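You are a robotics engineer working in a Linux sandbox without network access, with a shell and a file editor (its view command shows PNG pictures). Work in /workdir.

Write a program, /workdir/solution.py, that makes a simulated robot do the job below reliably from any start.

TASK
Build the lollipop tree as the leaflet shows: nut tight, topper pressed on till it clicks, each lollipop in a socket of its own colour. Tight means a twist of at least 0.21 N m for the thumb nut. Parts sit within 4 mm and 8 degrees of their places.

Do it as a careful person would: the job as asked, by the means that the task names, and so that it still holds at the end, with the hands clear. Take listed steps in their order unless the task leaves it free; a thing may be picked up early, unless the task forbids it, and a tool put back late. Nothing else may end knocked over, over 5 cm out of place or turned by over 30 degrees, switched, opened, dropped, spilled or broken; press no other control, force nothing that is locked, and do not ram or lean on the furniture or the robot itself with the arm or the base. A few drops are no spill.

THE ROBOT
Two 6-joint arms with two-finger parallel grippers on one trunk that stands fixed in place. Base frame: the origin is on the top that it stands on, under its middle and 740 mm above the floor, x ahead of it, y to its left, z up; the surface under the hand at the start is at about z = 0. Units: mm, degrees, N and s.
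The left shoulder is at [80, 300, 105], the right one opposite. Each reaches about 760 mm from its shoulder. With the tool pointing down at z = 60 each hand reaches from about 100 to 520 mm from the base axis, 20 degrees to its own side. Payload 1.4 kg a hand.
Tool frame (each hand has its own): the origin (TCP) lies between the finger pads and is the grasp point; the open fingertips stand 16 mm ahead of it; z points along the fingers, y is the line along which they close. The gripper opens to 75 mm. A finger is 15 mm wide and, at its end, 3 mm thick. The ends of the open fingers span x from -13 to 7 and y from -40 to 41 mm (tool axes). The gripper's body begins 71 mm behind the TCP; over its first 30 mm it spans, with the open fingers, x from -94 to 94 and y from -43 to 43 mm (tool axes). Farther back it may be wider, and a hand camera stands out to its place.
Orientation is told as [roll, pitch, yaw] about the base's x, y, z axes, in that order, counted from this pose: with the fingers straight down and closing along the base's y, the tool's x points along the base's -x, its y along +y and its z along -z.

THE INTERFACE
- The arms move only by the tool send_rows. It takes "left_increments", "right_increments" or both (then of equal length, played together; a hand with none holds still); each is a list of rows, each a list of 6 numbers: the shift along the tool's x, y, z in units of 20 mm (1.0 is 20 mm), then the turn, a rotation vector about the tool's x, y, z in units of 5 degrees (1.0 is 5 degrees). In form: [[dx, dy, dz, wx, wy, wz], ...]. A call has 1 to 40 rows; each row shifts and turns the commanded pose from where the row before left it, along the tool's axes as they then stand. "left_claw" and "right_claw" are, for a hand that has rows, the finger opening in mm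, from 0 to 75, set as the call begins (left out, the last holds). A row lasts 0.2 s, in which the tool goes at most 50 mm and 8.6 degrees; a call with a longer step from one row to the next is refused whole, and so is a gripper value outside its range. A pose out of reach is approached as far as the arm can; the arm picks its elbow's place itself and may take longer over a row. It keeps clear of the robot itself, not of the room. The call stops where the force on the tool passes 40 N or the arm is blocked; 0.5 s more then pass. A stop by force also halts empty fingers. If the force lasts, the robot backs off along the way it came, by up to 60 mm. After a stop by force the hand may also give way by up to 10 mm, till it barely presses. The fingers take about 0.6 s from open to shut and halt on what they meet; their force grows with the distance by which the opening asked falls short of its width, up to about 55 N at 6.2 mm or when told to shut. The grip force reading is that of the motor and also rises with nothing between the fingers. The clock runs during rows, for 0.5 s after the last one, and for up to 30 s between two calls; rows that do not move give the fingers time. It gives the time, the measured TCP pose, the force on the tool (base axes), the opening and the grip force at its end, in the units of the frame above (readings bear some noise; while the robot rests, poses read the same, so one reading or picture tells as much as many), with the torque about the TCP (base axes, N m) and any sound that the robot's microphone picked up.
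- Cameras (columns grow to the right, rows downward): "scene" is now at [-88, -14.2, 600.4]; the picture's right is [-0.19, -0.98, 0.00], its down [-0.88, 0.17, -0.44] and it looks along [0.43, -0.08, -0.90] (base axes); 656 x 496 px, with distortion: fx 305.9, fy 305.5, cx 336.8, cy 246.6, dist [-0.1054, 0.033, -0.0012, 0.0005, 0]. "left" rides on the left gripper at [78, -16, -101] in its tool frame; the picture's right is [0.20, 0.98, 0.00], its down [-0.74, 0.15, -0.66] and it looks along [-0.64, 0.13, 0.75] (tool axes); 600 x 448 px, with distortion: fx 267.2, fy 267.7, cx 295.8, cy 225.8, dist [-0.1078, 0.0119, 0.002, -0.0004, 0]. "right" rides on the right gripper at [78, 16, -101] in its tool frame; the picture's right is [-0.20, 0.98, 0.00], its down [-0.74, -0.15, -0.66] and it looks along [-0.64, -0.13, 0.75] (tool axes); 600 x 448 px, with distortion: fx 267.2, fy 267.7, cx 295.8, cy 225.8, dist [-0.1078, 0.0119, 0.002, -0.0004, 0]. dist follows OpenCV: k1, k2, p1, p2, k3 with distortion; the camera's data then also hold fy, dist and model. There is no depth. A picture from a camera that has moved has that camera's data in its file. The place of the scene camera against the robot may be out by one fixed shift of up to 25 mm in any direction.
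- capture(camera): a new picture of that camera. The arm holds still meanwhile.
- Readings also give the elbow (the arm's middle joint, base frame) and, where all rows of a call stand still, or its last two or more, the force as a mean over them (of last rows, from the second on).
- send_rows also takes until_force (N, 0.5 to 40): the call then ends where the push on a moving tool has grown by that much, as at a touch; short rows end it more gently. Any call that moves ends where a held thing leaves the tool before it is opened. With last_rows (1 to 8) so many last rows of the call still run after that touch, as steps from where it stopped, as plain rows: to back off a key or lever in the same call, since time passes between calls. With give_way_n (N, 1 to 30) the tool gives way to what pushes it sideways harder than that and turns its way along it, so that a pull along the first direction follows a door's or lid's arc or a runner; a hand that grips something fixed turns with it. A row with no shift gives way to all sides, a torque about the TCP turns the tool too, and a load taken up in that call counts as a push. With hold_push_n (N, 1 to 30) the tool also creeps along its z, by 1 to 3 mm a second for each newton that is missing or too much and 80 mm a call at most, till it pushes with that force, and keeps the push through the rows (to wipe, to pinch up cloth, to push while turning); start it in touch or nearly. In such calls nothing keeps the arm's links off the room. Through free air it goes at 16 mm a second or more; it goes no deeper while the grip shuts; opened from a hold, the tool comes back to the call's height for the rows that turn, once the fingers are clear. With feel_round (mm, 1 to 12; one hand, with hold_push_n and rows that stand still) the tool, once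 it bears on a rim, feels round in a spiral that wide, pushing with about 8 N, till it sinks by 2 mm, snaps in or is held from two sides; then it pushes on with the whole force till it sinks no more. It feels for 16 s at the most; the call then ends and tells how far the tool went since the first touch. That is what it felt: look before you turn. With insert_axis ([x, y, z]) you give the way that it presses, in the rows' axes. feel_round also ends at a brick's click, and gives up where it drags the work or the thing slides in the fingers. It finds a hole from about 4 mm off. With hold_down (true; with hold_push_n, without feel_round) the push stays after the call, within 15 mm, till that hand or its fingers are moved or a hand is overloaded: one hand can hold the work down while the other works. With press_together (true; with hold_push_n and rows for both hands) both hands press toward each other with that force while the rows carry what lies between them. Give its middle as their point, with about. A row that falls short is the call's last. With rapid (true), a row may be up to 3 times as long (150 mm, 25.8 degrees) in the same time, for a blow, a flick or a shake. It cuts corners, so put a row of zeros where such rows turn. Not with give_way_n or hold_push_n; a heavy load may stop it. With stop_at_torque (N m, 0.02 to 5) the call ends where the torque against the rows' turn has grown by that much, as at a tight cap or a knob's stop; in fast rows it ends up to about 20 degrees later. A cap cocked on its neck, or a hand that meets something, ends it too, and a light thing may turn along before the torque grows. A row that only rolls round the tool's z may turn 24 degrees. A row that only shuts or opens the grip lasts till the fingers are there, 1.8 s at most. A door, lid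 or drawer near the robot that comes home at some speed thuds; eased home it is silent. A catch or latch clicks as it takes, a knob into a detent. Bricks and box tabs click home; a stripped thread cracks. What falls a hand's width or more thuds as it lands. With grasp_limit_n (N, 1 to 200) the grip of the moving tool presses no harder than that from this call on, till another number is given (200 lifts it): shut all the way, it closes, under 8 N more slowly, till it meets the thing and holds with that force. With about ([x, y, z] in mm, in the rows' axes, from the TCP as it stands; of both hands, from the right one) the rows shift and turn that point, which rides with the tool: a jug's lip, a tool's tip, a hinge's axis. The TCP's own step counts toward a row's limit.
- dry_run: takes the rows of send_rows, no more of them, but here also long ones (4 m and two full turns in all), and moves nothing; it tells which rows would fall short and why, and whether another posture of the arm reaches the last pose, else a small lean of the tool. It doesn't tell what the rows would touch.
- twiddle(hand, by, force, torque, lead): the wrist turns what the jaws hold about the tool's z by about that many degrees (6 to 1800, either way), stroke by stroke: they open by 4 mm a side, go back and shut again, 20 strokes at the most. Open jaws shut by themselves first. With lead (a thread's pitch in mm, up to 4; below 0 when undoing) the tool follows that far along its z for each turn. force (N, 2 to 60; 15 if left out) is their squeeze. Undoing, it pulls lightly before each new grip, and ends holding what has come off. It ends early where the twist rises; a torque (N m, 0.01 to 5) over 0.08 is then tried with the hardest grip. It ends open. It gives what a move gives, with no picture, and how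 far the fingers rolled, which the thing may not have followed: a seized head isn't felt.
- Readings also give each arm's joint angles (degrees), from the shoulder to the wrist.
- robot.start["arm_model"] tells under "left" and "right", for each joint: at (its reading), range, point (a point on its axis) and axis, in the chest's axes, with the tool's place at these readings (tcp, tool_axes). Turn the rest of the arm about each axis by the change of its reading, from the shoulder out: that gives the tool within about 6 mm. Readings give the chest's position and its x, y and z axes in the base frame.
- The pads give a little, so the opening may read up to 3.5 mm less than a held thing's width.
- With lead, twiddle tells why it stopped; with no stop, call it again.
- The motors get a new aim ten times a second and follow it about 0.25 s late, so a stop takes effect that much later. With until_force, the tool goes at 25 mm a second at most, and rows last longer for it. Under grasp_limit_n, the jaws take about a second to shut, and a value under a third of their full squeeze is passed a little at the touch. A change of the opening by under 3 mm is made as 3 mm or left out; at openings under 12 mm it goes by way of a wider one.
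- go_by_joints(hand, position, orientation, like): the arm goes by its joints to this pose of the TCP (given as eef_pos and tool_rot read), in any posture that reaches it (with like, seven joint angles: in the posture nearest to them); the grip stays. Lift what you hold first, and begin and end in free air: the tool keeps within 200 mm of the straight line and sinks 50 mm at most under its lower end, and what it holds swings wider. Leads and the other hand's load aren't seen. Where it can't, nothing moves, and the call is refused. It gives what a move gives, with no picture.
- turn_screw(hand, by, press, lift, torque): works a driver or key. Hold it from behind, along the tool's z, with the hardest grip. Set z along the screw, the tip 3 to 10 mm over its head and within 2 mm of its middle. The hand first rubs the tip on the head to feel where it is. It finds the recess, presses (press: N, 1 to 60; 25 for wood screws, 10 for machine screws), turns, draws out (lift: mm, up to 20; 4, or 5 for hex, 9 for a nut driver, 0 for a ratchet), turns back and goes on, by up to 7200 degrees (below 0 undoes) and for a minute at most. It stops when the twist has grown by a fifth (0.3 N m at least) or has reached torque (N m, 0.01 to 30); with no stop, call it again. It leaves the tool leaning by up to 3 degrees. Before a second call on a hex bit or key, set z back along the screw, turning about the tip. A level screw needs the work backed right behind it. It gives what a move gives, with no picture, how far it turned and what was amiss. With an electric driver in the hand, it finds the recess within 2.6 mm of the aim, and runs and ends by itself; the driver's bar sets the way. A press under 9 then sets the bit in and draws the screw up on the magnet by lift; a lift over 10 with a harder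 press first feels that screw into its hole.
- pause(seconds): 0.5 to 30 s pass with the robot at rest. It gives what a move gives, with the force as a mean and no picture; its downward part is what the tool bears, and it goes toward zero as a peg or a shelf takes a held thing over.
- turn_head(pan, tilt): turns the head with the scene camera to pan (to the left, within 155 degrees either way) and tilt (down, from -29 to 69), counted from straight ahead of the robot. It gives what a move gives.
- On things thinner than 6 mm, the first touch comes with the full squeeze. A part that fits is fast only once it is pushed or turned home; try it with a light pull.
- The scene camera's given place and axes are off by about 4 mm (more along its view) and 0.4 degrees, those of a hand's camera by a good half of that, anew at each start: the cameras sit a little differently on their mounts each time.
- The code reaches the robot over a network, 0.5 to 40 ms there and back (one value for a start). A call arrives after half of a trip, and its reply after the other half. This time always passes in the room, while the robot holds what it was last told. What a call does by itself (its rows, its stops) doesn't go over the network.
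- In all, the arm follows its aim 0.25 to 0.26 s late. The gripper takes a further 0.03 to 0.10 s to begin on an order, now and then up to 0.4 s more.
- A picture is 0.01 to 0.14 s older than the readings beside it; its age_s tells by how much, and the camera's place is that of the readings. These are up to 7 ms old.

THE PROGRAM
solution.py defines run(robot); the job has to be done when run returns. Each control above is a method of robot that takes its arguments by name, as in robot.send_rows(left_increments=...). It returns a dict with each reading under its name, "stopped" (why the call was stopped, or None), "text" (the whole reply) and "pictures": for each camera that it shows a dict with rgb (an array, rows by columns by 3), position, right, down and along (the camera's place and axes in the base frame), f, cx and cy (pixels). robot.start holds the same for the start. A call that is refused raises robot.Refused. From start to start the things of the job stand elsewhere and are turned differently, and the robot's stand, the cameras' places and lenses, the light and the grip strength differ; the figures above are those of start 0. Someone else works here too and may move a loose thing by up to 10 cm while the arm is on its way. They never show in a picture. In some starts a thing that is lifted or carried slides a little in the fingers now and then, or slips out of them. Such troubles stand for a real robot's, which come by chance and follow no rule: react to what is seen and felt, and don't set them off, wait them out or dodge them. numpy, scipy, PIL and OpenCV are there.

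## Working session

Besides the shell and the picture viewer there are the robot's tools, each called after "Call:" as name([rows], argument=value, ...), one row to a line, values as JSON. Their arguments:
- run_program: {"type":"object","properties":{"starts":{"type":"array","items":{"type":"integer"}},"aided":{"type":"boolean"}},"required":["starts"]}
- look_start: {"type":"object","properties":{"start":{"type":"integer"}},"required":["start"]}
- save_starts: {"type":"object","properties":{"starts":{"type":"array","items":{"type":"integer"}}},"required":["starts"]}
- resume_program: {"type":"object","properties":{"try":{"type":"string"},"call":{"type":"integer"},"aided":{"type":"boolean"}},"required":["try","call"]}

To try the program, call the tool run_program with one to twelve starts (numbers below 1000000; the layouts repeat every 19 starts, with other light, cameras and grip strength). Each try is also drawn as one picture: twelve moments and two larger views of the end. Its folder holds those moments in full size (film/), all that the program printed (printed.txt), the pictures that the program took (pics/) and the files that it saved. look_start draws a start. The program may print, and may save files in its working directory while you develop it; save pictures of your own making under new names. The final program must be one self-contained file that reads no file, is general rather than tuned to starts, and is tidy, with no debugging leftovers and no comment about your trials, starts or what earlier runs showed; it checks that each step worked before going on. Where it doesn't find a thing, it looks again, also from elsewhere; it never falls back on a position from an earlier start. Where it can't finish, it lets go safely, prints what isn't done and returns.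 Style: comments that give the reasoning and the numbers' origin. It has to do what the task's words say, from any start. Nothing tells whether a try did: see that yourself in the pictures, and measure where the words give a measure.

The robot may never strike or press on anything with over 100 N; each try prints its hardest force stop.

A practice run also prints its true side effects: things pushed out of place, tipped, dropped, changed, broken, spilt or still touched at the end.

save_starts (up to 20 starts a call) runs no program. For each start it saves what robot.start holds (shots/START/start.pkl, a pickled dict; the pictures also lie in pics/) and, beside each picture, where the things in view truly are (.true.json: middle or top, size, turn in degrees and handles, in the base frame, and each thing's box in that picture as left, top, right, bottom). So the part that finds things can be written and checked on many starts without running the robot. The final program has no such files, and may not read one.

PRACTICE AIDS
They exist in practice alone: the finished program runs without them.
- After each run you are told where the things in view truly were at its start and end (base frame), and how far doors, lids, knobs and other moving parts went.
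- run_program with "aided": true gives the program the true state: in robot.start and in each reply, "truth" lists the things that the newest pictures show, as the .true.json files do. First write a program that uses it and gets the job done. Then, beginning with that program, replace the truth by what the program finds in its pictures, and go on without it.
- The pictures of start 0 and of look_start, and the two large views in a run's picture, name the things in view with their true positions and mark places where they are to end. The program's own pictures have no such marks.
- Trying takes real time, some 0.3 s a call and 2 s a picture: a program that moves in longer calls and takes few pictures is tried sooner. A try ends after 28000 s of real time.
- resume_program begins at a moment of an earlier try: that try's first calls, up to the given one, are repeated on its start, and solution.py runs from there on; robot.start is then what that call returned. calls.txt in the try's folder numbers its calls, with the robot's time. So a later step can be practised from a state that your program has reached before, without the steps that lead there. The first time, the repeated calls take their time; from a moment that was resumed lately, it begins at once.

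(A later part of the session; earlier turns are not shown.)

Call:
run_program(starts=[3,6,7,9,11,12,13,14,15,16,17,18], aided=true)

```text
start 3: the program ran to its end; ended at 2564 s after 1417 calls; force stops 0; side effects: none; picture: runs/031_start3/film.png
truly, at the start (base frame, mm): short sleeve middle [441.0, 7.0, 11.0], turned 8.0 degrees; long sleeve middle [417.0, 288.0, 23.0], turned -114.0 degrees; large tier middle [292.0, 247.0, 15.0], turned -87.0 degrees; small tier middle [357.0, -130.0, 15.0], turned -166.0 degrees; red lollipop middle [482.0, 401.0, 9.0], turned -67.0 degrees; yellow lollipop middle [162.0, -224.0, 9.0], turned -96.0 degrees; red lollipop middle [215.0, -324.0, 8.0], turned -9.0 degrees; yellow lollipop middle [91.0, 151.0, 9.0], turned 30.0 degrees; red lollipop middle [135.0, -73.0, 9.0], turned -138.0 degrees; yellow lollipop middle [296.0, -261.0, 8.0], turned -101.0 degrees; red lollipop middle [407.0, 520.0, 9.0], turned -78.0 degrees; yellow lollipop middle [448.0, 170.0, 9.0], turned 91.0 degrees; green lollipop middle [236.0, -233.0, 8.0], turned 96.0 degrees; orange lollipop middle [491.0, -271.0, 9.0], turned 71.0 degrees; green lollipop middle [477.0, 258.0, 9.0], turned -12.0 degrees; purple lollipop middle [457.0, -427.0, 9.0], turned 151.0 degrees
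truly, at the end (base frame, mm): large tier middle [312.0, 25.0, 59.0], turned 88.0 degrees; small tier middle [312.0, 25.0, 120.0], turned -92.0 degrees; red lollipop middle [315.0, 110.0, 94.0], turned 38.0 degrees; yellow lollipop middle [250.0, -33.0, 94.0], turned 64.0 degrees; red lollipop middle [227.0, 28.0, 94.0], turned 166.0 degrees; yellow lollipop middle [254.0, 87.0, 94.0], turned 83.0 degrees; red lollipop middle [397.0, 22.0, 94.0], turned 128.0 degrees; yellow lollipop middle [371.0, -37.0, 94.0], turned -177.0 degrees; red lollipop middle [310.0, -60.0, 94.0], turned 90.0 degrees; yellow lollipop middle [374.0, 83.0, 94.0], turned 43.0 degrees; green lollipop middle [311.0, -30.0, 155.0], turned 66.0 degrees; purple lollipop middle [265.0, 54.0, 155.0], turned -51.0 degrees; orange lollipop middle [361.0, 51.0, 155.0], turned 171.0 degrees; green lollipop middle [313.0, 80.0, 155.0], turned 57.0 degrees; purple lollipop middle [359.0, -3.0, 155.0], turned 128.0 degrees; orange lollipop middle [264.0, -1.0, 155.0], turned 44.0 degrees
The tree is built.

start 6: the program ran to its end; ended at 2736 s after 1468 calls; force stops 0; side effects: none; picture: runs/031_start6/film.png
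truly, at the start (base frame, mm): short sleeve middle [560.0, 486.0, 11.0], turned -179.0 degrees; long sleeve middle [460.0, 394.0, 23.0], turned 104.0 degrees; large tier middle [285.0, 433.0, 15.0], turned -86.0 degrees; small tier middle [264.0, 41.0, 15.0], turned -70.0 degrees; red lollipop middle [96.0, 565.0, 9.0], turned -22.0 degrees; yellow lollipop middle [497.0, 86.0, 8.0], turned -27.0 degrees; red lollipop middle [115.0, -62.0, 9.0], turned -164.0 degrees; yellow lollipop middle [442.0, 464.0, 9.0], turned 133.0 degrees; red lollipop middle [475.0, -81.0, 9.0], turned -108.0 degrees; yellow lollipop middle [539.0, -158.0, 9.0], turned 93.0 degrees; red lollipop middle [512.0, 489.0, 9.0], turned 14.0 degrees; yellow lollipop middle [299.0, 623.0, 23.0], turned -47.0 degrees; green lollipop middle [435.0, 165.0, 9.0], turned -178.0 degrees; purple lollipop middle [443.0, 675.0, 8.0], turned 42.0 degrees; orange lollipop middle [254.0, -272.0, 9.0], turned 28.0 degrees; green lollipop middle [445.0, 293.0, 9.0], turned 116.0 degrees
truly, at the end (base frame, mm): large tier middle [310.0, 226.0, 59.0], turned 93.0 degrees; small tier middle [310.0, 227.0, 120.0], turned 92.0 degrees; red lollipop middle [307.0, 311.0, 94.0], turned 79.0 degrees; yellow lollipop middle [368.0, 289.0, 94.0], turned 109.0 degrees; red lollipop middle [225.0, 223.0, 94.0], turned -152.0 degrees; yellow lollipop middle [253.0, 163.0, 94.0], turned 61.0 degrees; red lollipop middle [314.0, 141.0, 94.0], turned 142.0 degrees; yellow lollipop middle [373.0, 168.0, 94.0], turned 163.0 degrees; red lollipop middle [395.0, 229.0, 94.0], turned 129.0 degrees; yellow lollipop middle [247.0, 284.0, 94.0], turned -28.0 degrees; green lollipop middle [311.0, 172.0, 155.0], turned 74.0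 degrees; purple lollipop middle [261.0, 253.0, 155.0], turned 28.0 degrees; orange lollipop middle [263.0, 198.0, 155.0], turned 154.0 degrees; green lollipop middle [308.0, 282.0, 155.0], turned 105.0 degrees; purple lollipop middle [358.0, 201.0, 155.0], turned -131.0 degrees; orange lollipop middle [356.0, 256.0, 155.0], turned 44.0 degrees
Trying again: the purple lollipop slipped out of the fingers.
The tree is built.

start 7: the program ran to its end; ended at 2197 s after 1207 calls; force stops 0; side effects: none; picture: runs/031_start7/film.png
truly, at the start (base frame, mm): short sleeve middle [469.0, 509.0, 11.0], turned 121.0 degrees; long sleeve middle [417.0, 323.0, 23.0], turned 100.0 degrees; large tier middle [220.0, 332.0, 15.0], turned 174.0 degrees; small tier middle [285.0, -24.0, 15.0], turned -10.0 degrees; red lollipop middle [543.0, 431.0, 9.0], turned -169.0 degrees; yellow lollipop middle [126.0, -136.0, 9.0], turned 93.0 degrees; red lollipop middle [448.0, -323.0, 9.0], turned 131.0 degrees; yellow lollipop middle [473.0, 379.0, 9.0], turned 0.0 degrees; red lollipop middle [547.0, -178.0, 9.0], turned 133.0 degrees; yellow lollipop middle [148.0, -15.0, 9.0], turned 60.0 degrees; red lollipop middle [423.0, 249.0, 9.0], turned 121.0 degrees; yellow lollipop middle [305.0, 614.0, 9.0], turned 144.0 degrees; green lollipop middle [435.0, -21.0, 9.0], turned 116.0 degrees; purple lollipop middle [175.0, 548.0, 9.0], turned 156.0 degrees; orange lollipop middle [208.0, -346.0, 9.0], turned -26.0 degrees; green lollipop middle [345.0, 238.0, 9.0], turned 44.0 degrees
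truly, at the end (base frame, mm): large tier middle [312.0, 125.0, 59.0], turned -91.0 degrees; small tier middle [312.0, 125.0, 120.0], turned -92.0 degrees; red lollipop middle [314.0, 210.0, 94.0], turned 115.0 degrees; yellow lollipop middle [372.0, 64.0, 94.0], turned 109.0 degrees; red lollipop middle [227.0, 126.0, 94.0], turned -162.0 degrees; yellow lollipop middle [373.0, 184.0, 94.0], turned 60.0 degrees; red lollipop middle [311.0, 40.0, 94.0], turned 120.0 degrees; yellow lollipop middle [253.0, 186.0, 94.0], turned 150.0 degrees; red lollipop middle [398.0, 123.0, 94.0], turned 25.0 degrees; yellow lollipop middle [252.0, 65.0, 94.0], turned 55.0 degrees; green lollipop middle [314.0, 180.0, 155.0], turned 46.0 degrees; purple lollipop middle [359.0, 96.0, 155.0], turned 2.0 degrees; orange lollipop middle [361.0, 151.0, 155.0], turned -177.0 degrees; green lollipop middle [310.0, 70.0, 155.0], turned 68.0 degrees; purple lollipop middle [265.0, 154.0, 155.0], turned 159.0 degrees; orange lollipop middle [264.0, 99.0, 155.0], turned 136.0 degrees
The tree is built.

start 9: the program ran to its end; ended at 2356 s after 1339 calls; force stops 0; side effects: none; picture: runs/031_start9/film.png
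truly, at the start (base frame, mm): short sleeve middle [417.0, 474.0, 11.0], turned -165.0 degrees; long sleeve middle [471.0, 99.0, 23.0], turned 82.0 degrees; large tier middle [228.0, 321.0, 15.0], turned -78.0 degrees; small tier middle [161.0, -80.0, 15.0], turned 9.0 degrees; red lollipop middle [520.0, 418.0, 9.0], turned -110.0 degrees; yellow lollipop middle [492.0, -128.0, 9.0], turned -70.0 degrees; red lollipop middle [467.0, -12.0, 9.0], turned 21.0 degrees; yellow lollipop middle [419.0, 603.0, 9.0], turned -53.0 degrees; red lollipop middle [348.0, -336.0, 9.0], turned 47.0 degrees; yellow lollipop middle [225.0, -270.0, 9.0], turned 64.0 degrees; red lollipop middle [131.0, 534.0, 9.0], turned 169.0 degrees; yellow lollipop middle [266.0, 626.0, 8.0], turned -75.0 degrees; green lollipop middle [303.0, -7.0, 9.0], turned 82.0 degrees; purple lollipop middle [400.0, 274.0, 9.0], turned 155.0 degrees; orange lollipop middle [271.0, -147.0, 9.0], turned 76.0 degrees; green lollipop middle [430.0, 325.0, 9.0], turned -122.0 degrees
truly, at the end (base frame, mm): large tier middle [312.0, 125.0, 59.0], turned 90.0 degrees; small tier middle [312.0, 125.0, 120.0], turned 89.0 degrees; red lollipop middle [312.0, 40.0, 94.0], turned 53.0 degrees; yellow lollipop middle [253.0, 186.0, 94.0], turned 127.0 degrees; red lollipop middle [227.0, 126.0, 94.0], turned -158.0 degrees; yellow lollipop middle [372.0, 64.0, 94.0], turned 87.0 degrees; red lollipop middle [397.0, 124.0, 94.0], turned 171.0 degrees; yellow lollipop middle [252.0, 65.0, 94.0], turned 135.0 degrees; red lollipop middle [313.0, 210.0, 94.0], turned 115.0 degrees; yellow lollipop middle [373.0, 185.0, 94.0], turned -155.0 degrees; green lollipop middle [313.0, 180.0, 155.0], turned 114.0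 degrees; purple lollipop middle [265.0, 154.0, 155.0], turned 62.0 degrees; orange lollipop middle [264.0, 98.0, 155.0], turned 147.0 degrees; green lollipop middle [311.0, 70.0, 155.0], turned 32.0 degrees; purple lollipop middle [359.0, 96.0, 155.0], turned 147.0 degrees; orange lollipop middle [360.0, 152.0, 155.0], turned -176.0 degrees
The tree is built.

start 11: the program ran to its end; ended at 2018 s after 1152 calls; force stops 0; side effects: none; picture: runs/031_start11/film.png
truly, at the start (base frame, mm): short sleeve middle [390.0, -58.0, 11.0], turned 7.0 degrees; long sleeve middle [481.0, -52.0, 23.0], turned 132.0 degrees; large tier middle [258.0, 0.0, 15.0], turned 1.0 degrees; small tier middle [297.0, -347.0, 15.0], turned -87.0 degrees; red lollipop middle [514.0, 291.0, 9.0], turned 0.0 degrees; yellow lollipop middle [297.0, -656.0, 9.0], turned -85.0 degrees; red lollipop middle [345.0, -439.0, 9.0], turned 95.0 degrees; yellow lollipop middle [453.0, 68.0, 9.0], turned -86.0 degrees; red lollipop middle [492.0, -260.0, 13.0], turned -51.0 degrees; red lollipop middle [412.0, 148.0, 9.0], turned 24.0 degrees; yellow lollipop middle [220.0, 129.0, 9.0], turned -40.0 degrees; green lollipop middle [170.0, -153.0, 9.0], turned 179.0 degrees; purple lollipop middle [175.0, 200.0, 23.0], turned 129.0 degrees; orange lollipop middle [486.0, -612.0, 9.0], turned -147.0 degrees; green lollipop middle [602.0, 106.0, 9.0], turned -90.0 degrees; purple lollipop middle [166.0, -510.0, 9.0], turned -143.0 degrees
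truly, at the end (base frame, mm): long sleeve middle [311.0, -175.0, 82.0], turned -157.0 degrees; large tier middle [312.0, -175.0, 59.0], turned 89.0 degrees; small tier middle [312.0, -175.0, 120.0], turned 89.0 degrees; red lollipop middle [397.0, -176.0, 94.0], turned 24.0 degrees; yellow lollipop middle [372.0, -236.0, 94.0], turned 109.0 degrees; red lollipop middle [311.0, -260.0, 94.0], turned 64.0 degrees; yellow lollipop middle [373.0, -116.0, 94.0], turned 30.0 degrees; red lollipop middle [313.0, -90.0, 94.0], turned 124.0 degrees; yellow lollipop middle [252.0, -114.0, 94.0], turned 147.0 degrees; red lollipop middle [227.0, -174.0, 94.0], turned -19.0 degrees; yellow lollipop middle [251.0, -234.0, 94.0], turned 19.0 degrees; green lollipop middle [310.0, -230.0, 155.0], turned 78.0 degrees; purple lollipop middle [359.0, -203.0, 155.0], turned -21.0 degrees; orange lollipop middle [360.0, -149.0, 155.0], turned 90.0 degrees; green lollipop middle [312.0, -120.0, 155.0], turned 23.0 degrees; purple lollipop middle [264.0, -146.0, 155.0], turned 102.0 degrees
The tree is built.

start 12: the program ran to its end; ended at 1897 s after 1067 calls; force stops 0; side effects: none; picture: runs/031_start12/film.png
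truly, at the start (base frame, mm): short sleeve middle [435.0, -169.0, 11.0], turned 145.0 degrees; long sleeve middle [347.0, -29.0, 23.0], turned 94.0 degrees; large tier middle [206.0, 44.0, 15.0], turned -168.0 degrees; small tier middle [212.0, -390.0, 15.0], turned 14.0 degrees; red lollipop middle [378.0, 80.0, 9.0], turned 101.0 degrees; yellow lollipop middle [307.0, -634.0, 9.0], turned -93.0 degrees; red lollipop middle [448.0, -634.0, 9.0], turned 166.0 degrees; yellow lollipop middle [493.0, 210.0, 9.0], turned -6.0 degrees; red lollipop middle [454.0, -470.0, 9.0], turned 179.0 degrees; red lollipop middle [436.0, -44.0, 9.0], turned 26.0 degrees; yellow lollipop middle [164.0, 181.0, 9.0], turned 172.0 degrees; green lollipop middle [190.0, -148.0, 9.0], turned -176.0 degrees; purple lollipop middle [348.0, 310.0, 9.0], turned 142.0 degrees; orange lollipop middle [58.0, -460.0, 9.0], turned 38.0 degrees; green lollipop middle [539.0, 112.0, 9.0], turned -91.0 degrees; purple lollipop middle [165.0, -631.0, 9.0], turned -106.0 degrees
truly, at the end (base frame, mm): long sleeve middle [310.0, -174.0, 82.0], turned 98.0 degrees; large tier middle [311.0, -174.0, 59.0], turned -92.0 degrees; small tier middle [311.0, -174.0, 120.0], turned 87.0 degrees; red lollipop middle [315.0, -89.0, 94.0], turned 56.0 degrees; yellow lollipop middle [369.0, -237.0, 94.0], turned 107.0 degrees; red lollipop middle [396.0, -177.0, 94.0], turned 51.0 degrees; yellow lollipop middle [254.0, -111.0, 94.0], turned 15.0 degrees; red lollipop middle [307.0, -259.0, 94.0], turned 75.0 degrees; yellow lollipop middle [374.0, -117.0, 94.0], turned 29.0 degrees; red lollipop middle [226.0, -171.0, 94.0], turned -169.0 degrees; yellow lollipop middle [249.0, -232.0, 94.0], turned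 21.0 degrees; green lollipop middle [308.0, -229.0, 155.0], turned 112.0 degrees; purple lollipop middle [265.0, -144.0, 155.0], turned 38.0 degrees; orange lollipop middle [262.0, -199.0, 155.0], turned 79.0 degrees; green lollipop middle [314.0, -119.0, 155.0], turned 16.0 degrees; purple lollipop middle [357.0, -205.0, 155.0], turned 96.0 degrees
The tree is built.

start 13: the program ran to its end; ended at 2243 s after 1261 calls; force stops 0; side effects: none; picture: runs/031_start13/film.png
truly, at the start (base frame, mm): short sleeve middle [468.0, 395.0, 11.0], turned -61.0 degrees; long sleeve middle [446.0, 48.0, 23.0], turned 111.0 degrees; large tier middle [234.0, 330.0, 15.0], turned -65.0 degrees; small tier middle [229.0, -63.0, 15.0], turned -167.0 degrees; red lollipop middle [423.0, 453.0, 9.0], turned 101.0 degrees; yellow lollipop middle [424.0, -289.0, 9.0], turned -89.0 degrees; red lollipop middle [265.0, -329.0, 9.0], turned -16.0 degrees; yellow lollipop middle [324.0, 480.0, 51.0], turned -90.0 degrees; red lollipop middle [436.0, -208.0, 8.0], turned 2.0 degrees; yellow lollipop middle [377.0, -141.0, 8.0], turned 75.0 degrees; red lollipop middle [289.0, 645.0, 9.0], turned 54.0 degrees; yellow lollipop middle [158.0, 502.0, 8.0], turned 130.0 degrees; green lollipop middle [348.0, -64.0, 9.0], turned 174.0 degrees; purple lollipop middle [153.0, 583.0, 9.0], turned 140.0 degrees; orange lollipop middle [579.0, -100.0, 9.0], turned 130.0 degrees; green lollipop middle [469.0, 553.0, 9.0], turned -157.0 degrees
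truly, at the end (base frame, mm): large tier middle [312.0, 125.0, 59.0], turned 89.0 degrees; small tier middle [312.0, 125.0, 120.0], turned -91.0 degrees; red lollipop middle [310.0, 40.0, 94.0], turned 60.0 degrees; yellow lollipop middle [251.0, 66.0, 94.0], turned 158.0 degrees; red lollipop middle [227.0, 128.0, 94.0], turned 166.0 degrees; yellow lollipop middle [373.0, 185.0, 94.0], turned 131.0 degrees; red lollipop middle [397.0, 124.0, 94.0], turned 104.0 degrees; yellow lollipop middle [371.0, 64.0, 94.0], turned 147.0 degrees; red lollipop middle [314.0, 211.0, 94.0], turned 111.0 degrees; yellow lollipop middle [253.0, 187.0, 94.0], turned 113.0 degrees; green lollipop middle [311.0, 70.0, 155.0], turned 149.0 degrees; purple lollipop middle [265.0, 154.0, 155.0], turned 69.0 degrees; orange lollipop middle [264.0, 98.0, 155.0], turned -169.0 degrees; green lollipop middle [313.0, 180.0, 155.0], turned 51.0 degrees; purple lollipop middle [359.0, 97.0, 155.0], turned -141.0 degrees; orange lollipop middle [360.0, 152.0, 155.0], turned 42.0 degrees
Trying again: the controller keeps the arm from going there.
The tree is built.

start 14: the program ran to its end; ended at 2218 s after 1224 calls; force stops 0; side effects: none; picture: runs/031_start14/film.png
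truly, at the start (base frame, mm): short sleeve middle [199.0, -92.0, 11.0], turned -46.0 degrees; long sleeve middle [420.0, -243.0, 23.0], turned -91.0 degrees; large tier middle [302.0, 40.0, 15.0], turned -90.0 degrees; small tier middle [182.0, -371.0, 15.0], turned 98.0 degrees; red lollipop middle [448.0, 49.0, 9.0], turned -87.0 degrees; yellow lollipop middle [291.0, -660.0, 8.0], turned -103.0 degrees; red lollipop middle [125.0, -519.0, 9.0], turned 99.0 degrees; yellow lollipop middle [172.0, 230.0, 9.0], turned -112.0 degrees; red lollipop middle [139.0, -622.0, 9.0], turned -15.0 degrees; yellow lollipop middle [445.0, -169.0, 9.0], turned -65.0 degrees; red lollipop middle [500.0, 252.0, 9.0], turned 48.0 degrees; yellow lollipop middle [108.0, 38.0, 9.0], turned -171.0 degrees; green lollipop middle [349.0, -314.0, 9.0], turned 114.0 degrees; purple lollipop middle [107.0, -108.0, 9.0], turned -117.0 degrees; orange lollipop middle [409.0, -665.0, 8.0], turned -147.0 degrees; green lollipop middle [441.0, 111.0, 9.0], turned 128.0 degrees
truly, at the end (base frame, mm): large tier middle [312.0, -175.0, 59.0], turned 89.0 degrees; small tier middle [312.0, -175.0, 120.0], turned 90.0 degrees; red lollipop middle [227.0, -174.0, 94.0], turned -42.0 degrees; yellow lollipop middle [374.0, -116.0, 94.0], turned -73.0 degrees; red lollipop middle [310.0, -261.0, 94.0], turned 76.0 degrees; yellow lollipop middle [253.0, -114.0, 94.0], turned 71.0 degrees; red lollipop middle [397.0, -177.0, 94.0], turned 27.0 degrees; yellow lollipop middle [371.0, -237.0, 94.0], turned -21.0 degrees; red lollipop middle [313.0, -90.0, 94.0], turned 25.0 degrees; yellow lollipop middle [251.0, -234.0, 94.0], turned 43.0 degrees; green lollipop middle [312.0, -230.0, 155.0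], turned 69.0 degrees; purple lollipop middle [359.0, -203.0, 155.0], turned 101.0 degrees; orange lollipop middle [360.0, -148.0, 155.0], turned 102.0 degrees; green lollipop middle [312.0, -120.0, 155.0], turned 78.0 degrees; purple lollipop middle [264.0, -148.0, 155.0], turned 145.0 degrees; orange lollipop middle [264.0, -202.0, 155.0], turned 61.0 degrees
The tree is built.

start 15: the program ran to its end; ended at 2319 s after 1284 calls; force stops 0; side effects: none; picture: runs/031_start15/film.png
truly, at the start (base frame, mm): short sleeve middle [165.0, 99.0, 11.0], turned -73.0 degrees; long sleeve middle [486.0, 220.0, 23.0], turned -73.0 degrees; large tier middle [302.0, 219.0, 15.0], turned -78.0 degrees; small tier middle [232.0, -144.0, 15.0], turned -38.0 degrees; red lollipop middle [247.0, 387.0, 8.0], turned -134.0 degrees; yellow lollipop middle [457.0, -411.0, 9.0], turned -58.0 degrees; yellow lollipop middle [188.0, 386.0, 8.0], turned 81.0 degrees; red lollipop middle [483.0, -207.0, 9.0], turned 74.0 degrees; yellow lollipop middle [339.0, -472.0, 9.0], turned -139.0 degrees; red lollipop middle [512.0, 302.0, 9.0], turned -136.0 degrees; yellow lollipop middle [289.0, 483.0, 51.0], turned 75.0 degrees; green lollipop middle [412.0, -190.0, 9.0], turned -36.0 degrees; purple lollipop middle [480.0, 470.0, 9.0], turned 165.0 degrees; orange lollipop middle [203.0, -314.0, 8.0], turned -24.0 degrees; green lollipop middle [458.0, 508.0, 8.0], turned -13.0 degrees; purple lollipop middle [526.0, -308.0, 9.0], turned -14.0 degrees
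truly, at the end (base frame, mm): large tier middle [313.0, 27.0, 59.0], turned 86.0 degrees; small tier middle [313.0, 27.0, 120.0], turned -93.0 degrees; red lollipop middle [228.0, 33.0, 94.0], turned 57.0 degrees; yellow lollipop middle [257.0, 91.0, 94.0], turned 144.0 degrees; red lollipop middle [319.0, 112.0, 94.0], turned 115.0 degrees; yellow lollipop middle [248.0, -29.0, 94.0], turned 66.0 degrees; red lollipop middle [307.0, -58.0, 94.0], turned 141.0 degrees; yellow lollipop middle [369.0, -37.0, 94.0], turned 144.0 degrees; red lollipop middle [398.0, 21.0, 94.0], turned 44.0 degrees; yellow lollipop middle [377.0, 83.0, 94.0], turned -86.0 degrees; green lollipop middle [309.0, -28.0, 155.0], turned 112.0 degrees; purple lollipop middle [267.0, 57.0, 155.0], turned 76.0 degrees; orange lollipop middle [362.0, 51.0, 155.0], turned 163.0 degrees; green lollipop middle [316.0, 82.0, 155.0], turned -180.0 degrees; purple lollipop middle [358.0, -4.0, 155.0], turned 154.0 degrees; orange lollipop middle [263.0, 2.0, 155.0], turned 167.0 degrees
Trying again: the arm met something on its way.
The tree is built.

start 16: the program ran to its end; ended at 2027 s after 1146 calls; force stops 0; side effects: none; picture: runs/031_start16/film.png
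truly, at the start (base frame, mm): short sleeve middle [104.0, -21.0, 11.0], turned 68.0 degrees; long sleeve middle [516.0, 321.0, 23.0], turned -75.0 degrees; large tier middle [308.0, 114.0, 15.0], turned -89.0 degrees; small tier middle [207.0, -295.0, 15.0], turned 89.0 degrees; red lollipop middle [338.0, 238.0, 8.0], turned 72.0 degrees; yellow lollipop middle [505.0, -357.0, 9.0], turned 134.0 degrees; red lollipop middle [400.0, -554.0, 9.0], turned 107.0 degrees; yellow lollipop middle [215.0, 292.0, 9.0], turned -5.0 degrees; red lollipop middle [465.0, -128.0, 9.0], turned 41.0 degrees; yellow lollipop middle [284.0, -188.0, 9.0], turned -35.0 degrees; red lollipop middle [143.0, 87.0, 9.0], turned -173.0 degrees; yellow lollipop middle [367.0, 391.0, 9.0], turned 76.0 degrees; green lollipop middle [565.0, -440.0, 9.0], turned -85.0 degrees; purple lollipop middle [483.0, 234.0, 9.0], turned 92.0 degrees; orange lollipop middle [123.0, -141.0, 9.0], turned 177.0 degrees; green lollipop middle [444.0, 174.0, 9.0], turned 129.0 degrees
truly, at the end (base frame, mm): long sleeve middle [311.0, -76.0, 82.0], turned -163.0 degrees; large tier middle [311.0, -75.0, 59.0], turned -91.0 degrees; small tier middle [311.0, -75.0, 120.0], turned 88.0 degrees; red lollipop middle [396.0, -77.0, 94.0], turned 41.0 degrees; yellow lollipop middle [373.0, -17.0, 94.0], turned 69.0 degrees; red lollipop middle [309.0, -161.0, 94.0], turned 76.0 degrees; yellow lollipop middle [370.0, -137.0, 94.0], turned -7.0 degrees; red lollipop middle [313.0, 10.0, 94.0], turned 88.0 degrees; yellow lollipop middle [252.0, -14.0, 94.0], turned 126.0 degrees; red lollipop middle [226.0, -74.0, 94.0], turned -31.0 degrees; yellow lollipop middle [249.0, -134.0, 94.0], turned 31.0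 degrees; green lollipop middle [313.0, -20.0, 155.0], turned 137.0 degrees; purple lollipop middle [264.0, -46.0, 155.0], turned 68.0 degrees; orange lollipop middle [359.0, -49.0, 155.0], turned 99.0 degrees; green lollipop middle [308.0, -130.0, 155.0], turned 80.0 degrees; purple lollipop middle [357.0, -105.0, 155.0], turned 138.0 degrees
The tree is built.

start 17: the program ran to its end; ended at 2551 s after 1379 calls; force stops 0; side effects: none; picture: runs/031_start17/film.png
truly, at the start (base frame, mm): short sleeve middle [446.0, 247.0, 11.0], turned -78.0 degrees; long sleeve middle [460.0, 448.0, 23.0], turned -34.0 degrees; large tier middle [337.0, 445.0, 15.0], turned -87.0 degrees; small tier middle [302.0, 13.0, 15.0], turned 165.0 degrees; red lollipop middle [536.0, 557.0, 9.0], turned -54.0 degrees; yellow lollipop middle [558.0, -99.0, 9.0], turned 123.0 degrees; red lollipop middle [452.0, -25.0, 9.0], turned 86.0 degrees; yellow lollipop middle [540.0, 638.0, 9.0], turned -90.0 degrees; red lollipop middle [454.0, -74.0, 9.0], turned 40.0 degrees; yellow lollipop middle [490.0, 82.0, 9.0], turned -21.0 degrees; red lollipop middle [456.0, 336.0, 9.0], turned -179.0 degrees; yellow lollipop middle [177.0, 272.0, 9.0], turned -154.0 degrees; green lollipop middle [424.0, -274.0, 9.0], turned 52.0 degrees; purple lollipop middle [188.0, 678.0, 9.0], turned 84.0 degrees; orange lollipop middle [418.0, 108.0, 9.0], turned 92.0 degrees; green lollipop middle [99.0, 434.0, 9.0], turned -129.0 degrees
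truly, at the end (base frame, mm): large tier middle [312.0, 225.0, 59.0], turned 90.0 degrees; small tier middle [312.0, 225.0, 120.0], turned -91.0 degrees; red lollipop middle [312.0, 140.0, 94.0], turned 112.0 degrees; yellow lollipop middle [373.0, 165.0, 94.0], turned 99.0 degrees; red lollipop middle [398.0, 225.0, 94.0], turned 119.0 degrees; yellow lollipop middle [252.0, 164.0, 94.0], turned 78.0 degrees; red lollipop middle [227.0, 225.0, 94.0], turned 161.0 degrees; yellow lollipop middle [252.0, 285.0, 94.0], turned 122.0 degrees; red lollipop middle [312.0, 310.0, 94.0], turned 77.0 degrees; yellow lollipop middle [373.0, 285.0, 94.0], turned 33.0 degrees; green lollipop middle [311.0, 170.0, 155.0], turned 151.0 degrees; purple lollipop middle [265.0, 254.0, 155.0], turned 103.0 degrees; orange lollipop middle [360.0, 252.0, 155.0], turned 43.0 degrees; green lollipop middle [313.0, 281.0, 155.0], turned 114.0 degrees; purple lollipop middle [359.0, 197.0, 155.0], turned 90.0 degrees; orange lollipop middle [264.0, 199.0, 155.0], turned 155.0 degrees
Trying again: the short sleeve slipped out of the fingers.
Trying again: the nut slipped out of the fingers.
Trying again: the purple lollipop doesn't go into its place.
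The tree is built.

start 18: the program ran to its end; ended at 2332 s after 1272 calls; force stops 1, the hardest at 40 N; side effects: none; picture: runs/031_start18/film.png
truly, at the start (base frame, mm): short sleeve middle [200.0, 148.0, 11.0], turned -70.0 degrees; long sleeve middle [466.0, 299.0, 23.0], turned -71.0 degrees; large tier middle [281.0, 334.0, 15.0], turned 79.0 degrees; small tier middle [292.0, -72.0, 15.0], turned 150.0 degrees; red lollipop middle [156.0, 645.0, 9.0], turned 104.0 degrees; yellow lollipop middle [412.0, -133.0, 9.0], turned -120.0 degrees; red lollipop middle [467.0, -47.0, 9.0], turned -96.0 degrees; yellow lollipop middle [465.0, 246.0, 9.0], turned -95.0 degrees; red lollipop middle [512.0, -212.0, 8.0], turned -103.0 degrees; yellow lollipop middle [122.0, 115.0, 9.0], turned 8.0 degrees; red lollipop middle [476.0, 514.0, 9.0], turned 96.0 degrees; yellow lollipop middle [454.0, 419.0, 9.0], turned -142.0 degrees; green lollipop middle [414.0, 15.0, 9.0], turned 108.0 degrees; purple lollipop middle [539.0, 427.0, 9.0], turned -178.0 degrees; orange lollipop middle [492.0, -108.0, 9.0], turned -71.0 degrees; green lollipop middle [156.0, 507.0, 9.0], turned -144.0 degrees
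truly, at the end (base frame, mm): large tier middle [312.0, 125.0, 59.0], turned -91.0 degrees; small tier middle [312.0, 125.0, 120.0], turned 89.0 degrees; red lollipop middle [314.0, 210.0, 94.0], turned 39.0 degrees; yellow lollipop middle [253.0, 186.0, 94.0], turned 149.0 degrees; red lollipop middle [227.0, 126.0, 94.0], turned -179.0 degrees; yellow lollipop middle [251.0, 66.0, 94.0], turned 85.0 degrees; red lollipop middle [398.0, 124.0, 94.0], turned -26.0 degrees; yellow lollipop middle [374.0, 184.0, 94.0], turned 39.0 degrees; red lollipop middle [311.0, 40.0, 94.0], turned 102.0 degrees; yellow lollipop middle [372.0, 64.0, 94.0], turned 109.0 degrees; green lollipop middle [311.0, 70.0, 155.0], turned 43.0 degrees; purple lollipop middle [359.0, 96.0, 155.0], turned -8.0 degrees; orange lollipop middle [360.0, 151.0, 155.0], turned 67.0 degrees; green lollipop middle [313.0, 180.0, 155.0], turned 84.0 degrees; purple lollipop middle [265.0, 154.0, 155.0], turned 162.0 degrees; orange lollipop middle [264.0, 98.0, 155.0], turned -174.0 degrees
Trying again: the arm met something on its way.
Trying again: the arm met something on its way.
Trying again: the arm met something on its way.
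The tree is built.
```

```bash
cd /workdir; cp solution.py dev/old/sol_031.py; cp -r src dev/old/src_031; for k in 3 6 7 9 11 12 13 14 15 16 17 18; do echo "== $k"; grep -E "TROUBLE|^[0-9]+ end|lost" runs/031_start$k/log.txt | cut -c1-260; done; ls runs/031_start18 | grep -v ck_
```

```text
== 3
142 lost ['large tier']
791 lost ['yellow lollipop']
801 lost ['yellow lollipop']
811 lost ['yellow lollipop']
1417 end 4511 cpu 233 rss 257
== 6
1046 TROUBLE the purple lollipop slipped out of the fingers [('fit', 2518), ('plant', 2335), ('<genexpr>', 2335), ('lower', 2277), ('line', 504), ('play', 471)]
1069 lost ['purple lollipop']
1224 lost ['purple lollipop']
1247 lost ['purple lollipop']
1468 end 4972 cpu 237 rss 270
== 7
1032 lost ['green lollipop']
1100 lost ['orange lollipop']
1131 lost ['orange lollipop']
1207 end 3992 cpu 190 rss 240
== 9
188 lost ['small tier']
1268 lost ['192 mm rack']
1339 end 4351 cpu 204 rss 247
== 11
1152 end 3674 cpu 145 rss 241
== 12
1067 end 3563 cpu 145 rss 247
== 13
642 TROUBLE the controller keeps the arm from going there [('fit', 2518), ('plant', 2335), ('<genexpr>', 2335), ('lower', 2277), ('line', 506)]
1163 lost ['192 mm rack']
1261 end 4263 cpu 174 rss 264
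== 14
1224 end 4036 cpu 161 rss 243
== 15
198 lost ['nut']
724 lost ['192 mm rack']
1202 TROUBLE the arm met something on its way [('fit', 2518), ('plant', 2313), ('fetch', 2106), ('pick', 2004), ('reach', 1973), ('travel', 1549), ('go', 641)]
1284 end 4190 cpu 198 rss 247
== 16
1146 end 3866 cpu 158 rss 232
== 17
78 TROUBLE the short sleeve slipped out of the fingers [('fit', 2518), ('slip_on', 2292), ('fetch', 2106), ('pick', 2028), ('back_out', 542), ('line', 504), ('play', 471)]
223 TROUBLE the nut slipped out of the fingers [('fit', 2518), ('slip_on', 2292), ('fetch', 2106), ('pick', 2028), ('back_out', 542), ('line', 504), ('play', 471)]
1168 TROUBLE the purple lollipop doesn't go into its place [('fit', 2518), ('plant', 2339)]
1379 end 4865 cpu 234 rss 246
== 18
483 TROUBLE the arm met something on its way [('fit', 2518), ('plant', 2313), ('fetch', 2106), ('pick', 2004), ('reach', 1973), ('travel', 1549), ('go', 641)]
494 TROUBLE the arm met something on its way [('fit', 2518), ('plant', 2313), ('fetch', 2106), ('pick', 2004), ('reach', 1973), ('travel', 1549), ('go', 641)]
528 TROUBLE the arm met something on its way [('fit', 2518), ('plant', 2313), ('fetch', 2106), ('pick', 2004), ('reach', 1973), ('travel', 1549), ('go', 641)]
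1272 end 4333 cpu 194 rss 240
calls.txt
film
film.png
log.pkl
log.txt
pics
printed.txt
solution.py
```

View /workdir/runs/031_start18/film.png

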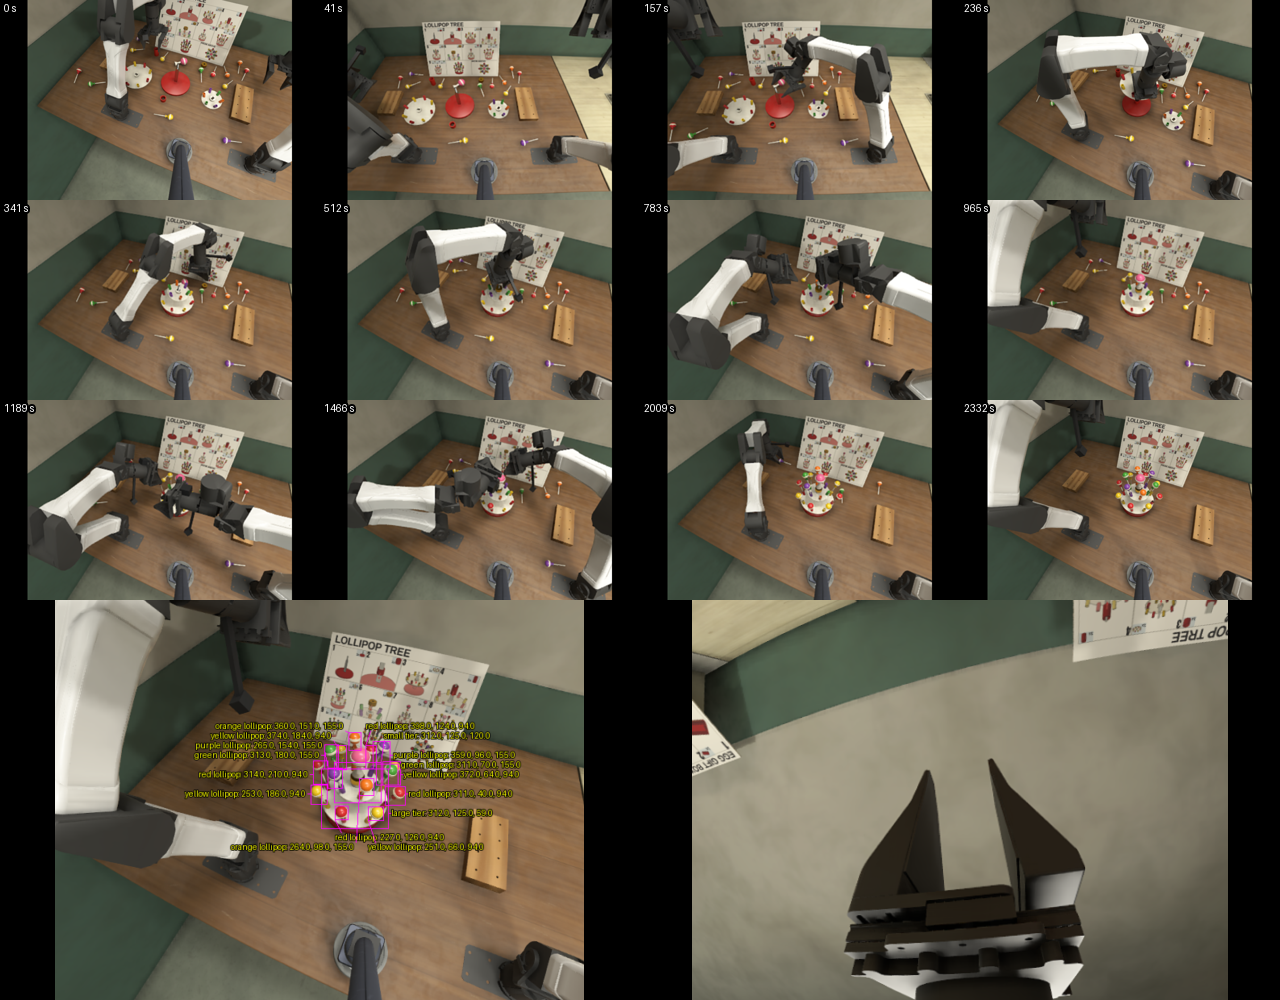

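```bash
cd /workdir; cat dev/calls.py; python dev/calls.py 031_start18 480 484 400; python dev/calls.py 031_start18 493 495 400; python dev/calls.py 031_start18 527 529 400;  python dev/calls.py 031_start15 1200 1203 400; python dev/calls.py 031_start13 641 643 400; grep -n "" runs/031_start18/log.txt | sed -n '/^[0-9]*:47[0-9] /,/^[0-9]*:56[0-9] /p' | cut -c1-160 | head -40
```

```text
import pickle,sys,numpy as np
np.set_printoptions(linewidth=200,suppress=True,precision=1)
L=pickle.load(open(f'/workdir/runs/{sys.argv[1]}/log.pkl','rb')); a,b=int(sys.argv[2]),int(sys.argv[3])
for i,(n,kw,r) in list(enumerate(L))[a:b]:
    if n!='send_rows': print(i,n,{k:v for k,v in kw.items()}); continue
    h='left' if 'left_increments' in kw else 'right'; o={k:v for k,v in kw.items() if 'incr' not in k}
    extra=[l for l in r['text'].split('\n') if not l.startswith(('left_','right_','clock','chest','head'))]
    print(i,h[0],len(kw[h+'_increments']),o,r['clock'],np.array(r[h+'_eef_pos']),np.array(r[h+'_wrist_force']),r[h+'_opening'],r['stopped'],' '.join(extra)[:int(sys.argv[4]) if len(sys.argv)>4 else 200])
480 capture {'camera': 'right'}
481 l 2 {'left_claw': 51.2} 911.0 [380.8 199.9 168.7] [-0.2 -0.1  0.3] 51.7 None left joints allow a turn about the tool's z of: [90.0, -150.0]
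482 r 17 {} 914.9 [ 313.7 -301.4  407.1] [-0.3  0.2  0.4] 48.6 None right joints allow a turn about the tool's z of: [120.0, -120.0]
483 l 24 {} 919.9 [175.  650.3 129. ] [-0.9 -0.1 -0.7] 51.7 stopped in row 22 (left hand): the force on the tool passed its limit at 40 N (the readings are from after the stop); the commanded pose is now the measured one left joints allow a turn about the tool's z of: [70.0, -170.0] the left forearm leant on something, up to 11 N stops so far: 1, the hardest at 40 N stopped in row 22 (left hand): the force on the tool passed its limit at 40 N (the readings are from after the stop); the commanded pose is now the measured one
493 r 25 {} 949.6 [ 313.9 -301.1  407.3] [ 0.3 -0.1  1.1] 48.6 None right joints allow a turn about the tool's z of: [120.0, -120.0] stops so far: 1, the hardest at 40 N
494 l 19 {} 953.7 [195.1 660.2 103.8] [-1.6 -1.6 -0.2] 51.7 stopped in row 18 (left hand): the arm was blocked; the commanded pose is now the measured one left joints allow a turn about the tool's z of: [60.0, -180.0] the left forearm leant on something, up to 21 N stops so far: 2, the hardest at 40 N stopped in row 18 (left hand): the arm was blocked; the commanded pose is now the measured one
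527 l 2 {'left_claw': 45.2} 1027.0 [205.5 691.9 160.3] [ 0.2 -0.5 -0.8] 45.6 None left joints allow a turn about the tool's z of: [230.0, -10.0] stops so far: 5, the hardest at 40 N
528 l 38 {} 1034.8 [181.8 653.5  95.6] [-0.1  0.3  0.5] 45.6 stopped in row 36 (left hand): the arm was blocked; the commanded pose is now the measured one left joints allow a turn about the tool's z of: [80.0, -160.0] the left forearm leant on something, up to 17 N stops so far: 6, the hardest at 40 N stopped in row 36 (left hand): the arm was blocked; the commanded pose is now the measured one
1200 l 7 {} 2127.4 [405.8 477.8  57.7] [ 2.2 -0.9 -1.3] 35.6 None left joints allow a turn about the tool's z of: [200.0, -40.0] the left forearm leant on something, up to 11 N
1201 l 2 {'left_claw': 51.2} 2128.7 [405.7 477.8  57.9] [-1.3 -3.6 -1.7] 51.6 None left joints allow a turn about the tool's z of: [200.0, -40.0] the left forearm leant on something, up to 9 N
1202 l 34 {} 2130.0 [375.6 483.3  66.2] [ 1.   0.5 -0.4] 51.6 stopped in row 5 (left hand): the arm was blocked; the commanded pose is now the measured one left joints allow a turn about the tool's z of: [190.0, -40.0] the left forearm leant on something, up to 15 N stops so far: 1 stopped in row 5 (left hand): the arm was blocked; the commanded pose is now the measured one
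641 l 18 {} 1155.9 [255.6 204.9 141.2] [1.6 1.8 0. ] 25.2 None left joints allow a turn about the tool's z of: [0.0, -10.0]
642 l 4 {} 1157.0 [256.3 202.9 132.4] [ 1.7  0.8 -0.3] 25.2 None left hand out of reach, approached as far as the arm can: row 3 (row 3: the arm would meet the other arm; short by 5.0 mm and 0.0 degrees) left joints allow a turn about the tool's z of: [0.0, -10.0]
190:472 lower 13 0 [-0.4  0.4 -1.5 -0.4  0.1  0.1] [0.3 0.2 0.7]
191:473 lower -1 0 [-0.2  0.4 -1.5 -0.4  0.2  0.3] [-0.3  0.8  0.8]
192:475  view 0.96 0.84 [-0.3  0.6 -1.5]
193:475  view 0.94 0.88 [-1.4 -0.9 -3. ]
194:475 held 0.78 [0. 1. 0.] [-0.6  1.   0.9] 25.5
195:475  off [-1.4 -1.5] 0.48
196:480  view 0.86 0.78 [-0.5  0.9 -1.4]
197:480  view 0.95 0.81 [-1.2 -0.9 -3. ]
198:480 sits yellow lollipop 86 0.63 [-1.7 -2.7  0.1 -0.   0.  -0. ]
199:480 ck_480_lollipop.pkl clock 909 real 2126
200:483 TROUBLE the arm met something on its way [('fit', 2518), ('plant', 2313), ('fetch', 2106), ('pick', 2004), ('reach', 1973), ('travel', 1549), ('go', 641
201:492 tree 0.68 [-1.1 -0.8 -2.   0.5 -0.1  0.2]
202:492 tier 0.67 [ 0.  -0.1 -1.8  0.3 -0.1 -0. ]
203:492 tier 0.77 [ 0.4 -0.1 -0.9 -0.3 -0.   0. ]
204:494 TROUBLE the arm met something on its way [('fit', 2518), ('plant', 2313), ('fetch', 2106), ('pick', 2004), ('reach', 1973), ('travel', 1549), ('go', 641
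205:503 tree 0.72 [ 0.4  0.6  0.8 -0.5 -0.1 -0.2]
206:503 tier 0.72 [-0.   0.1  0.8 -0.3 -0.1  0. ]
207:503 tier 0.71 [ 0.   0.1  0.8 -0.2  0.   0.5]
208:507 seen red lollipop 0.97 [-1.5 -0.1  0.1]
209:508 shut False 0 [0. 0. 1.] 45.6 [ 16.9   6.5 -45.2  -0.7  -1.2  -0.6] [0.9 0.3 0.7]
210:518 seen red lollipop 0.94 [-2.1  2.   0. ]
211:519 shut False 0 [0. 0. 1.] 51.7 [ -1.7  -9.9 -76.7  -2.6  -2.1   2.3] [ 0.5 -0.7 -0.1]
212:528 TROUBLE the arm met something on its way [('fit', 2518), ('plant', 2313), ('fetch', 2106), ('pick', 2004), ('reach', 1973), ('travel', 1549), ('go', 641
213:537 tree 0.69 [-0.2 -0.2  0.7 -0.3  0.  -0. ]
214:537 tier 0.69 [-0.  -0.   0.6 -0.3  0.  -0. ]
215:537 tier 0.74 [ 0.  -0.4  0.4  0.   0.1 -0.3]
216:541 seen red lollipop 0.94 [-2.   2.1 -0.1]
217:542 shut False 0 [0. 0. 1.] 51.7 [ -0.4  -8.  -72.1  -3.1  -2.    2. ] [ 0.9 -0.3  0.3]
218:551 seen red lollipop 0.96 [-1.   2.8  0.3]
219:552 shut False 0 [0. 0. 1.] 51.7 [ -6.3  -4.9 -49.5  -3.3  -3.    1.7] [ 1.8 -8.   6.3]
220:561 seen red lollipop 0.93 [-0.3 -0.6  0.3]
```

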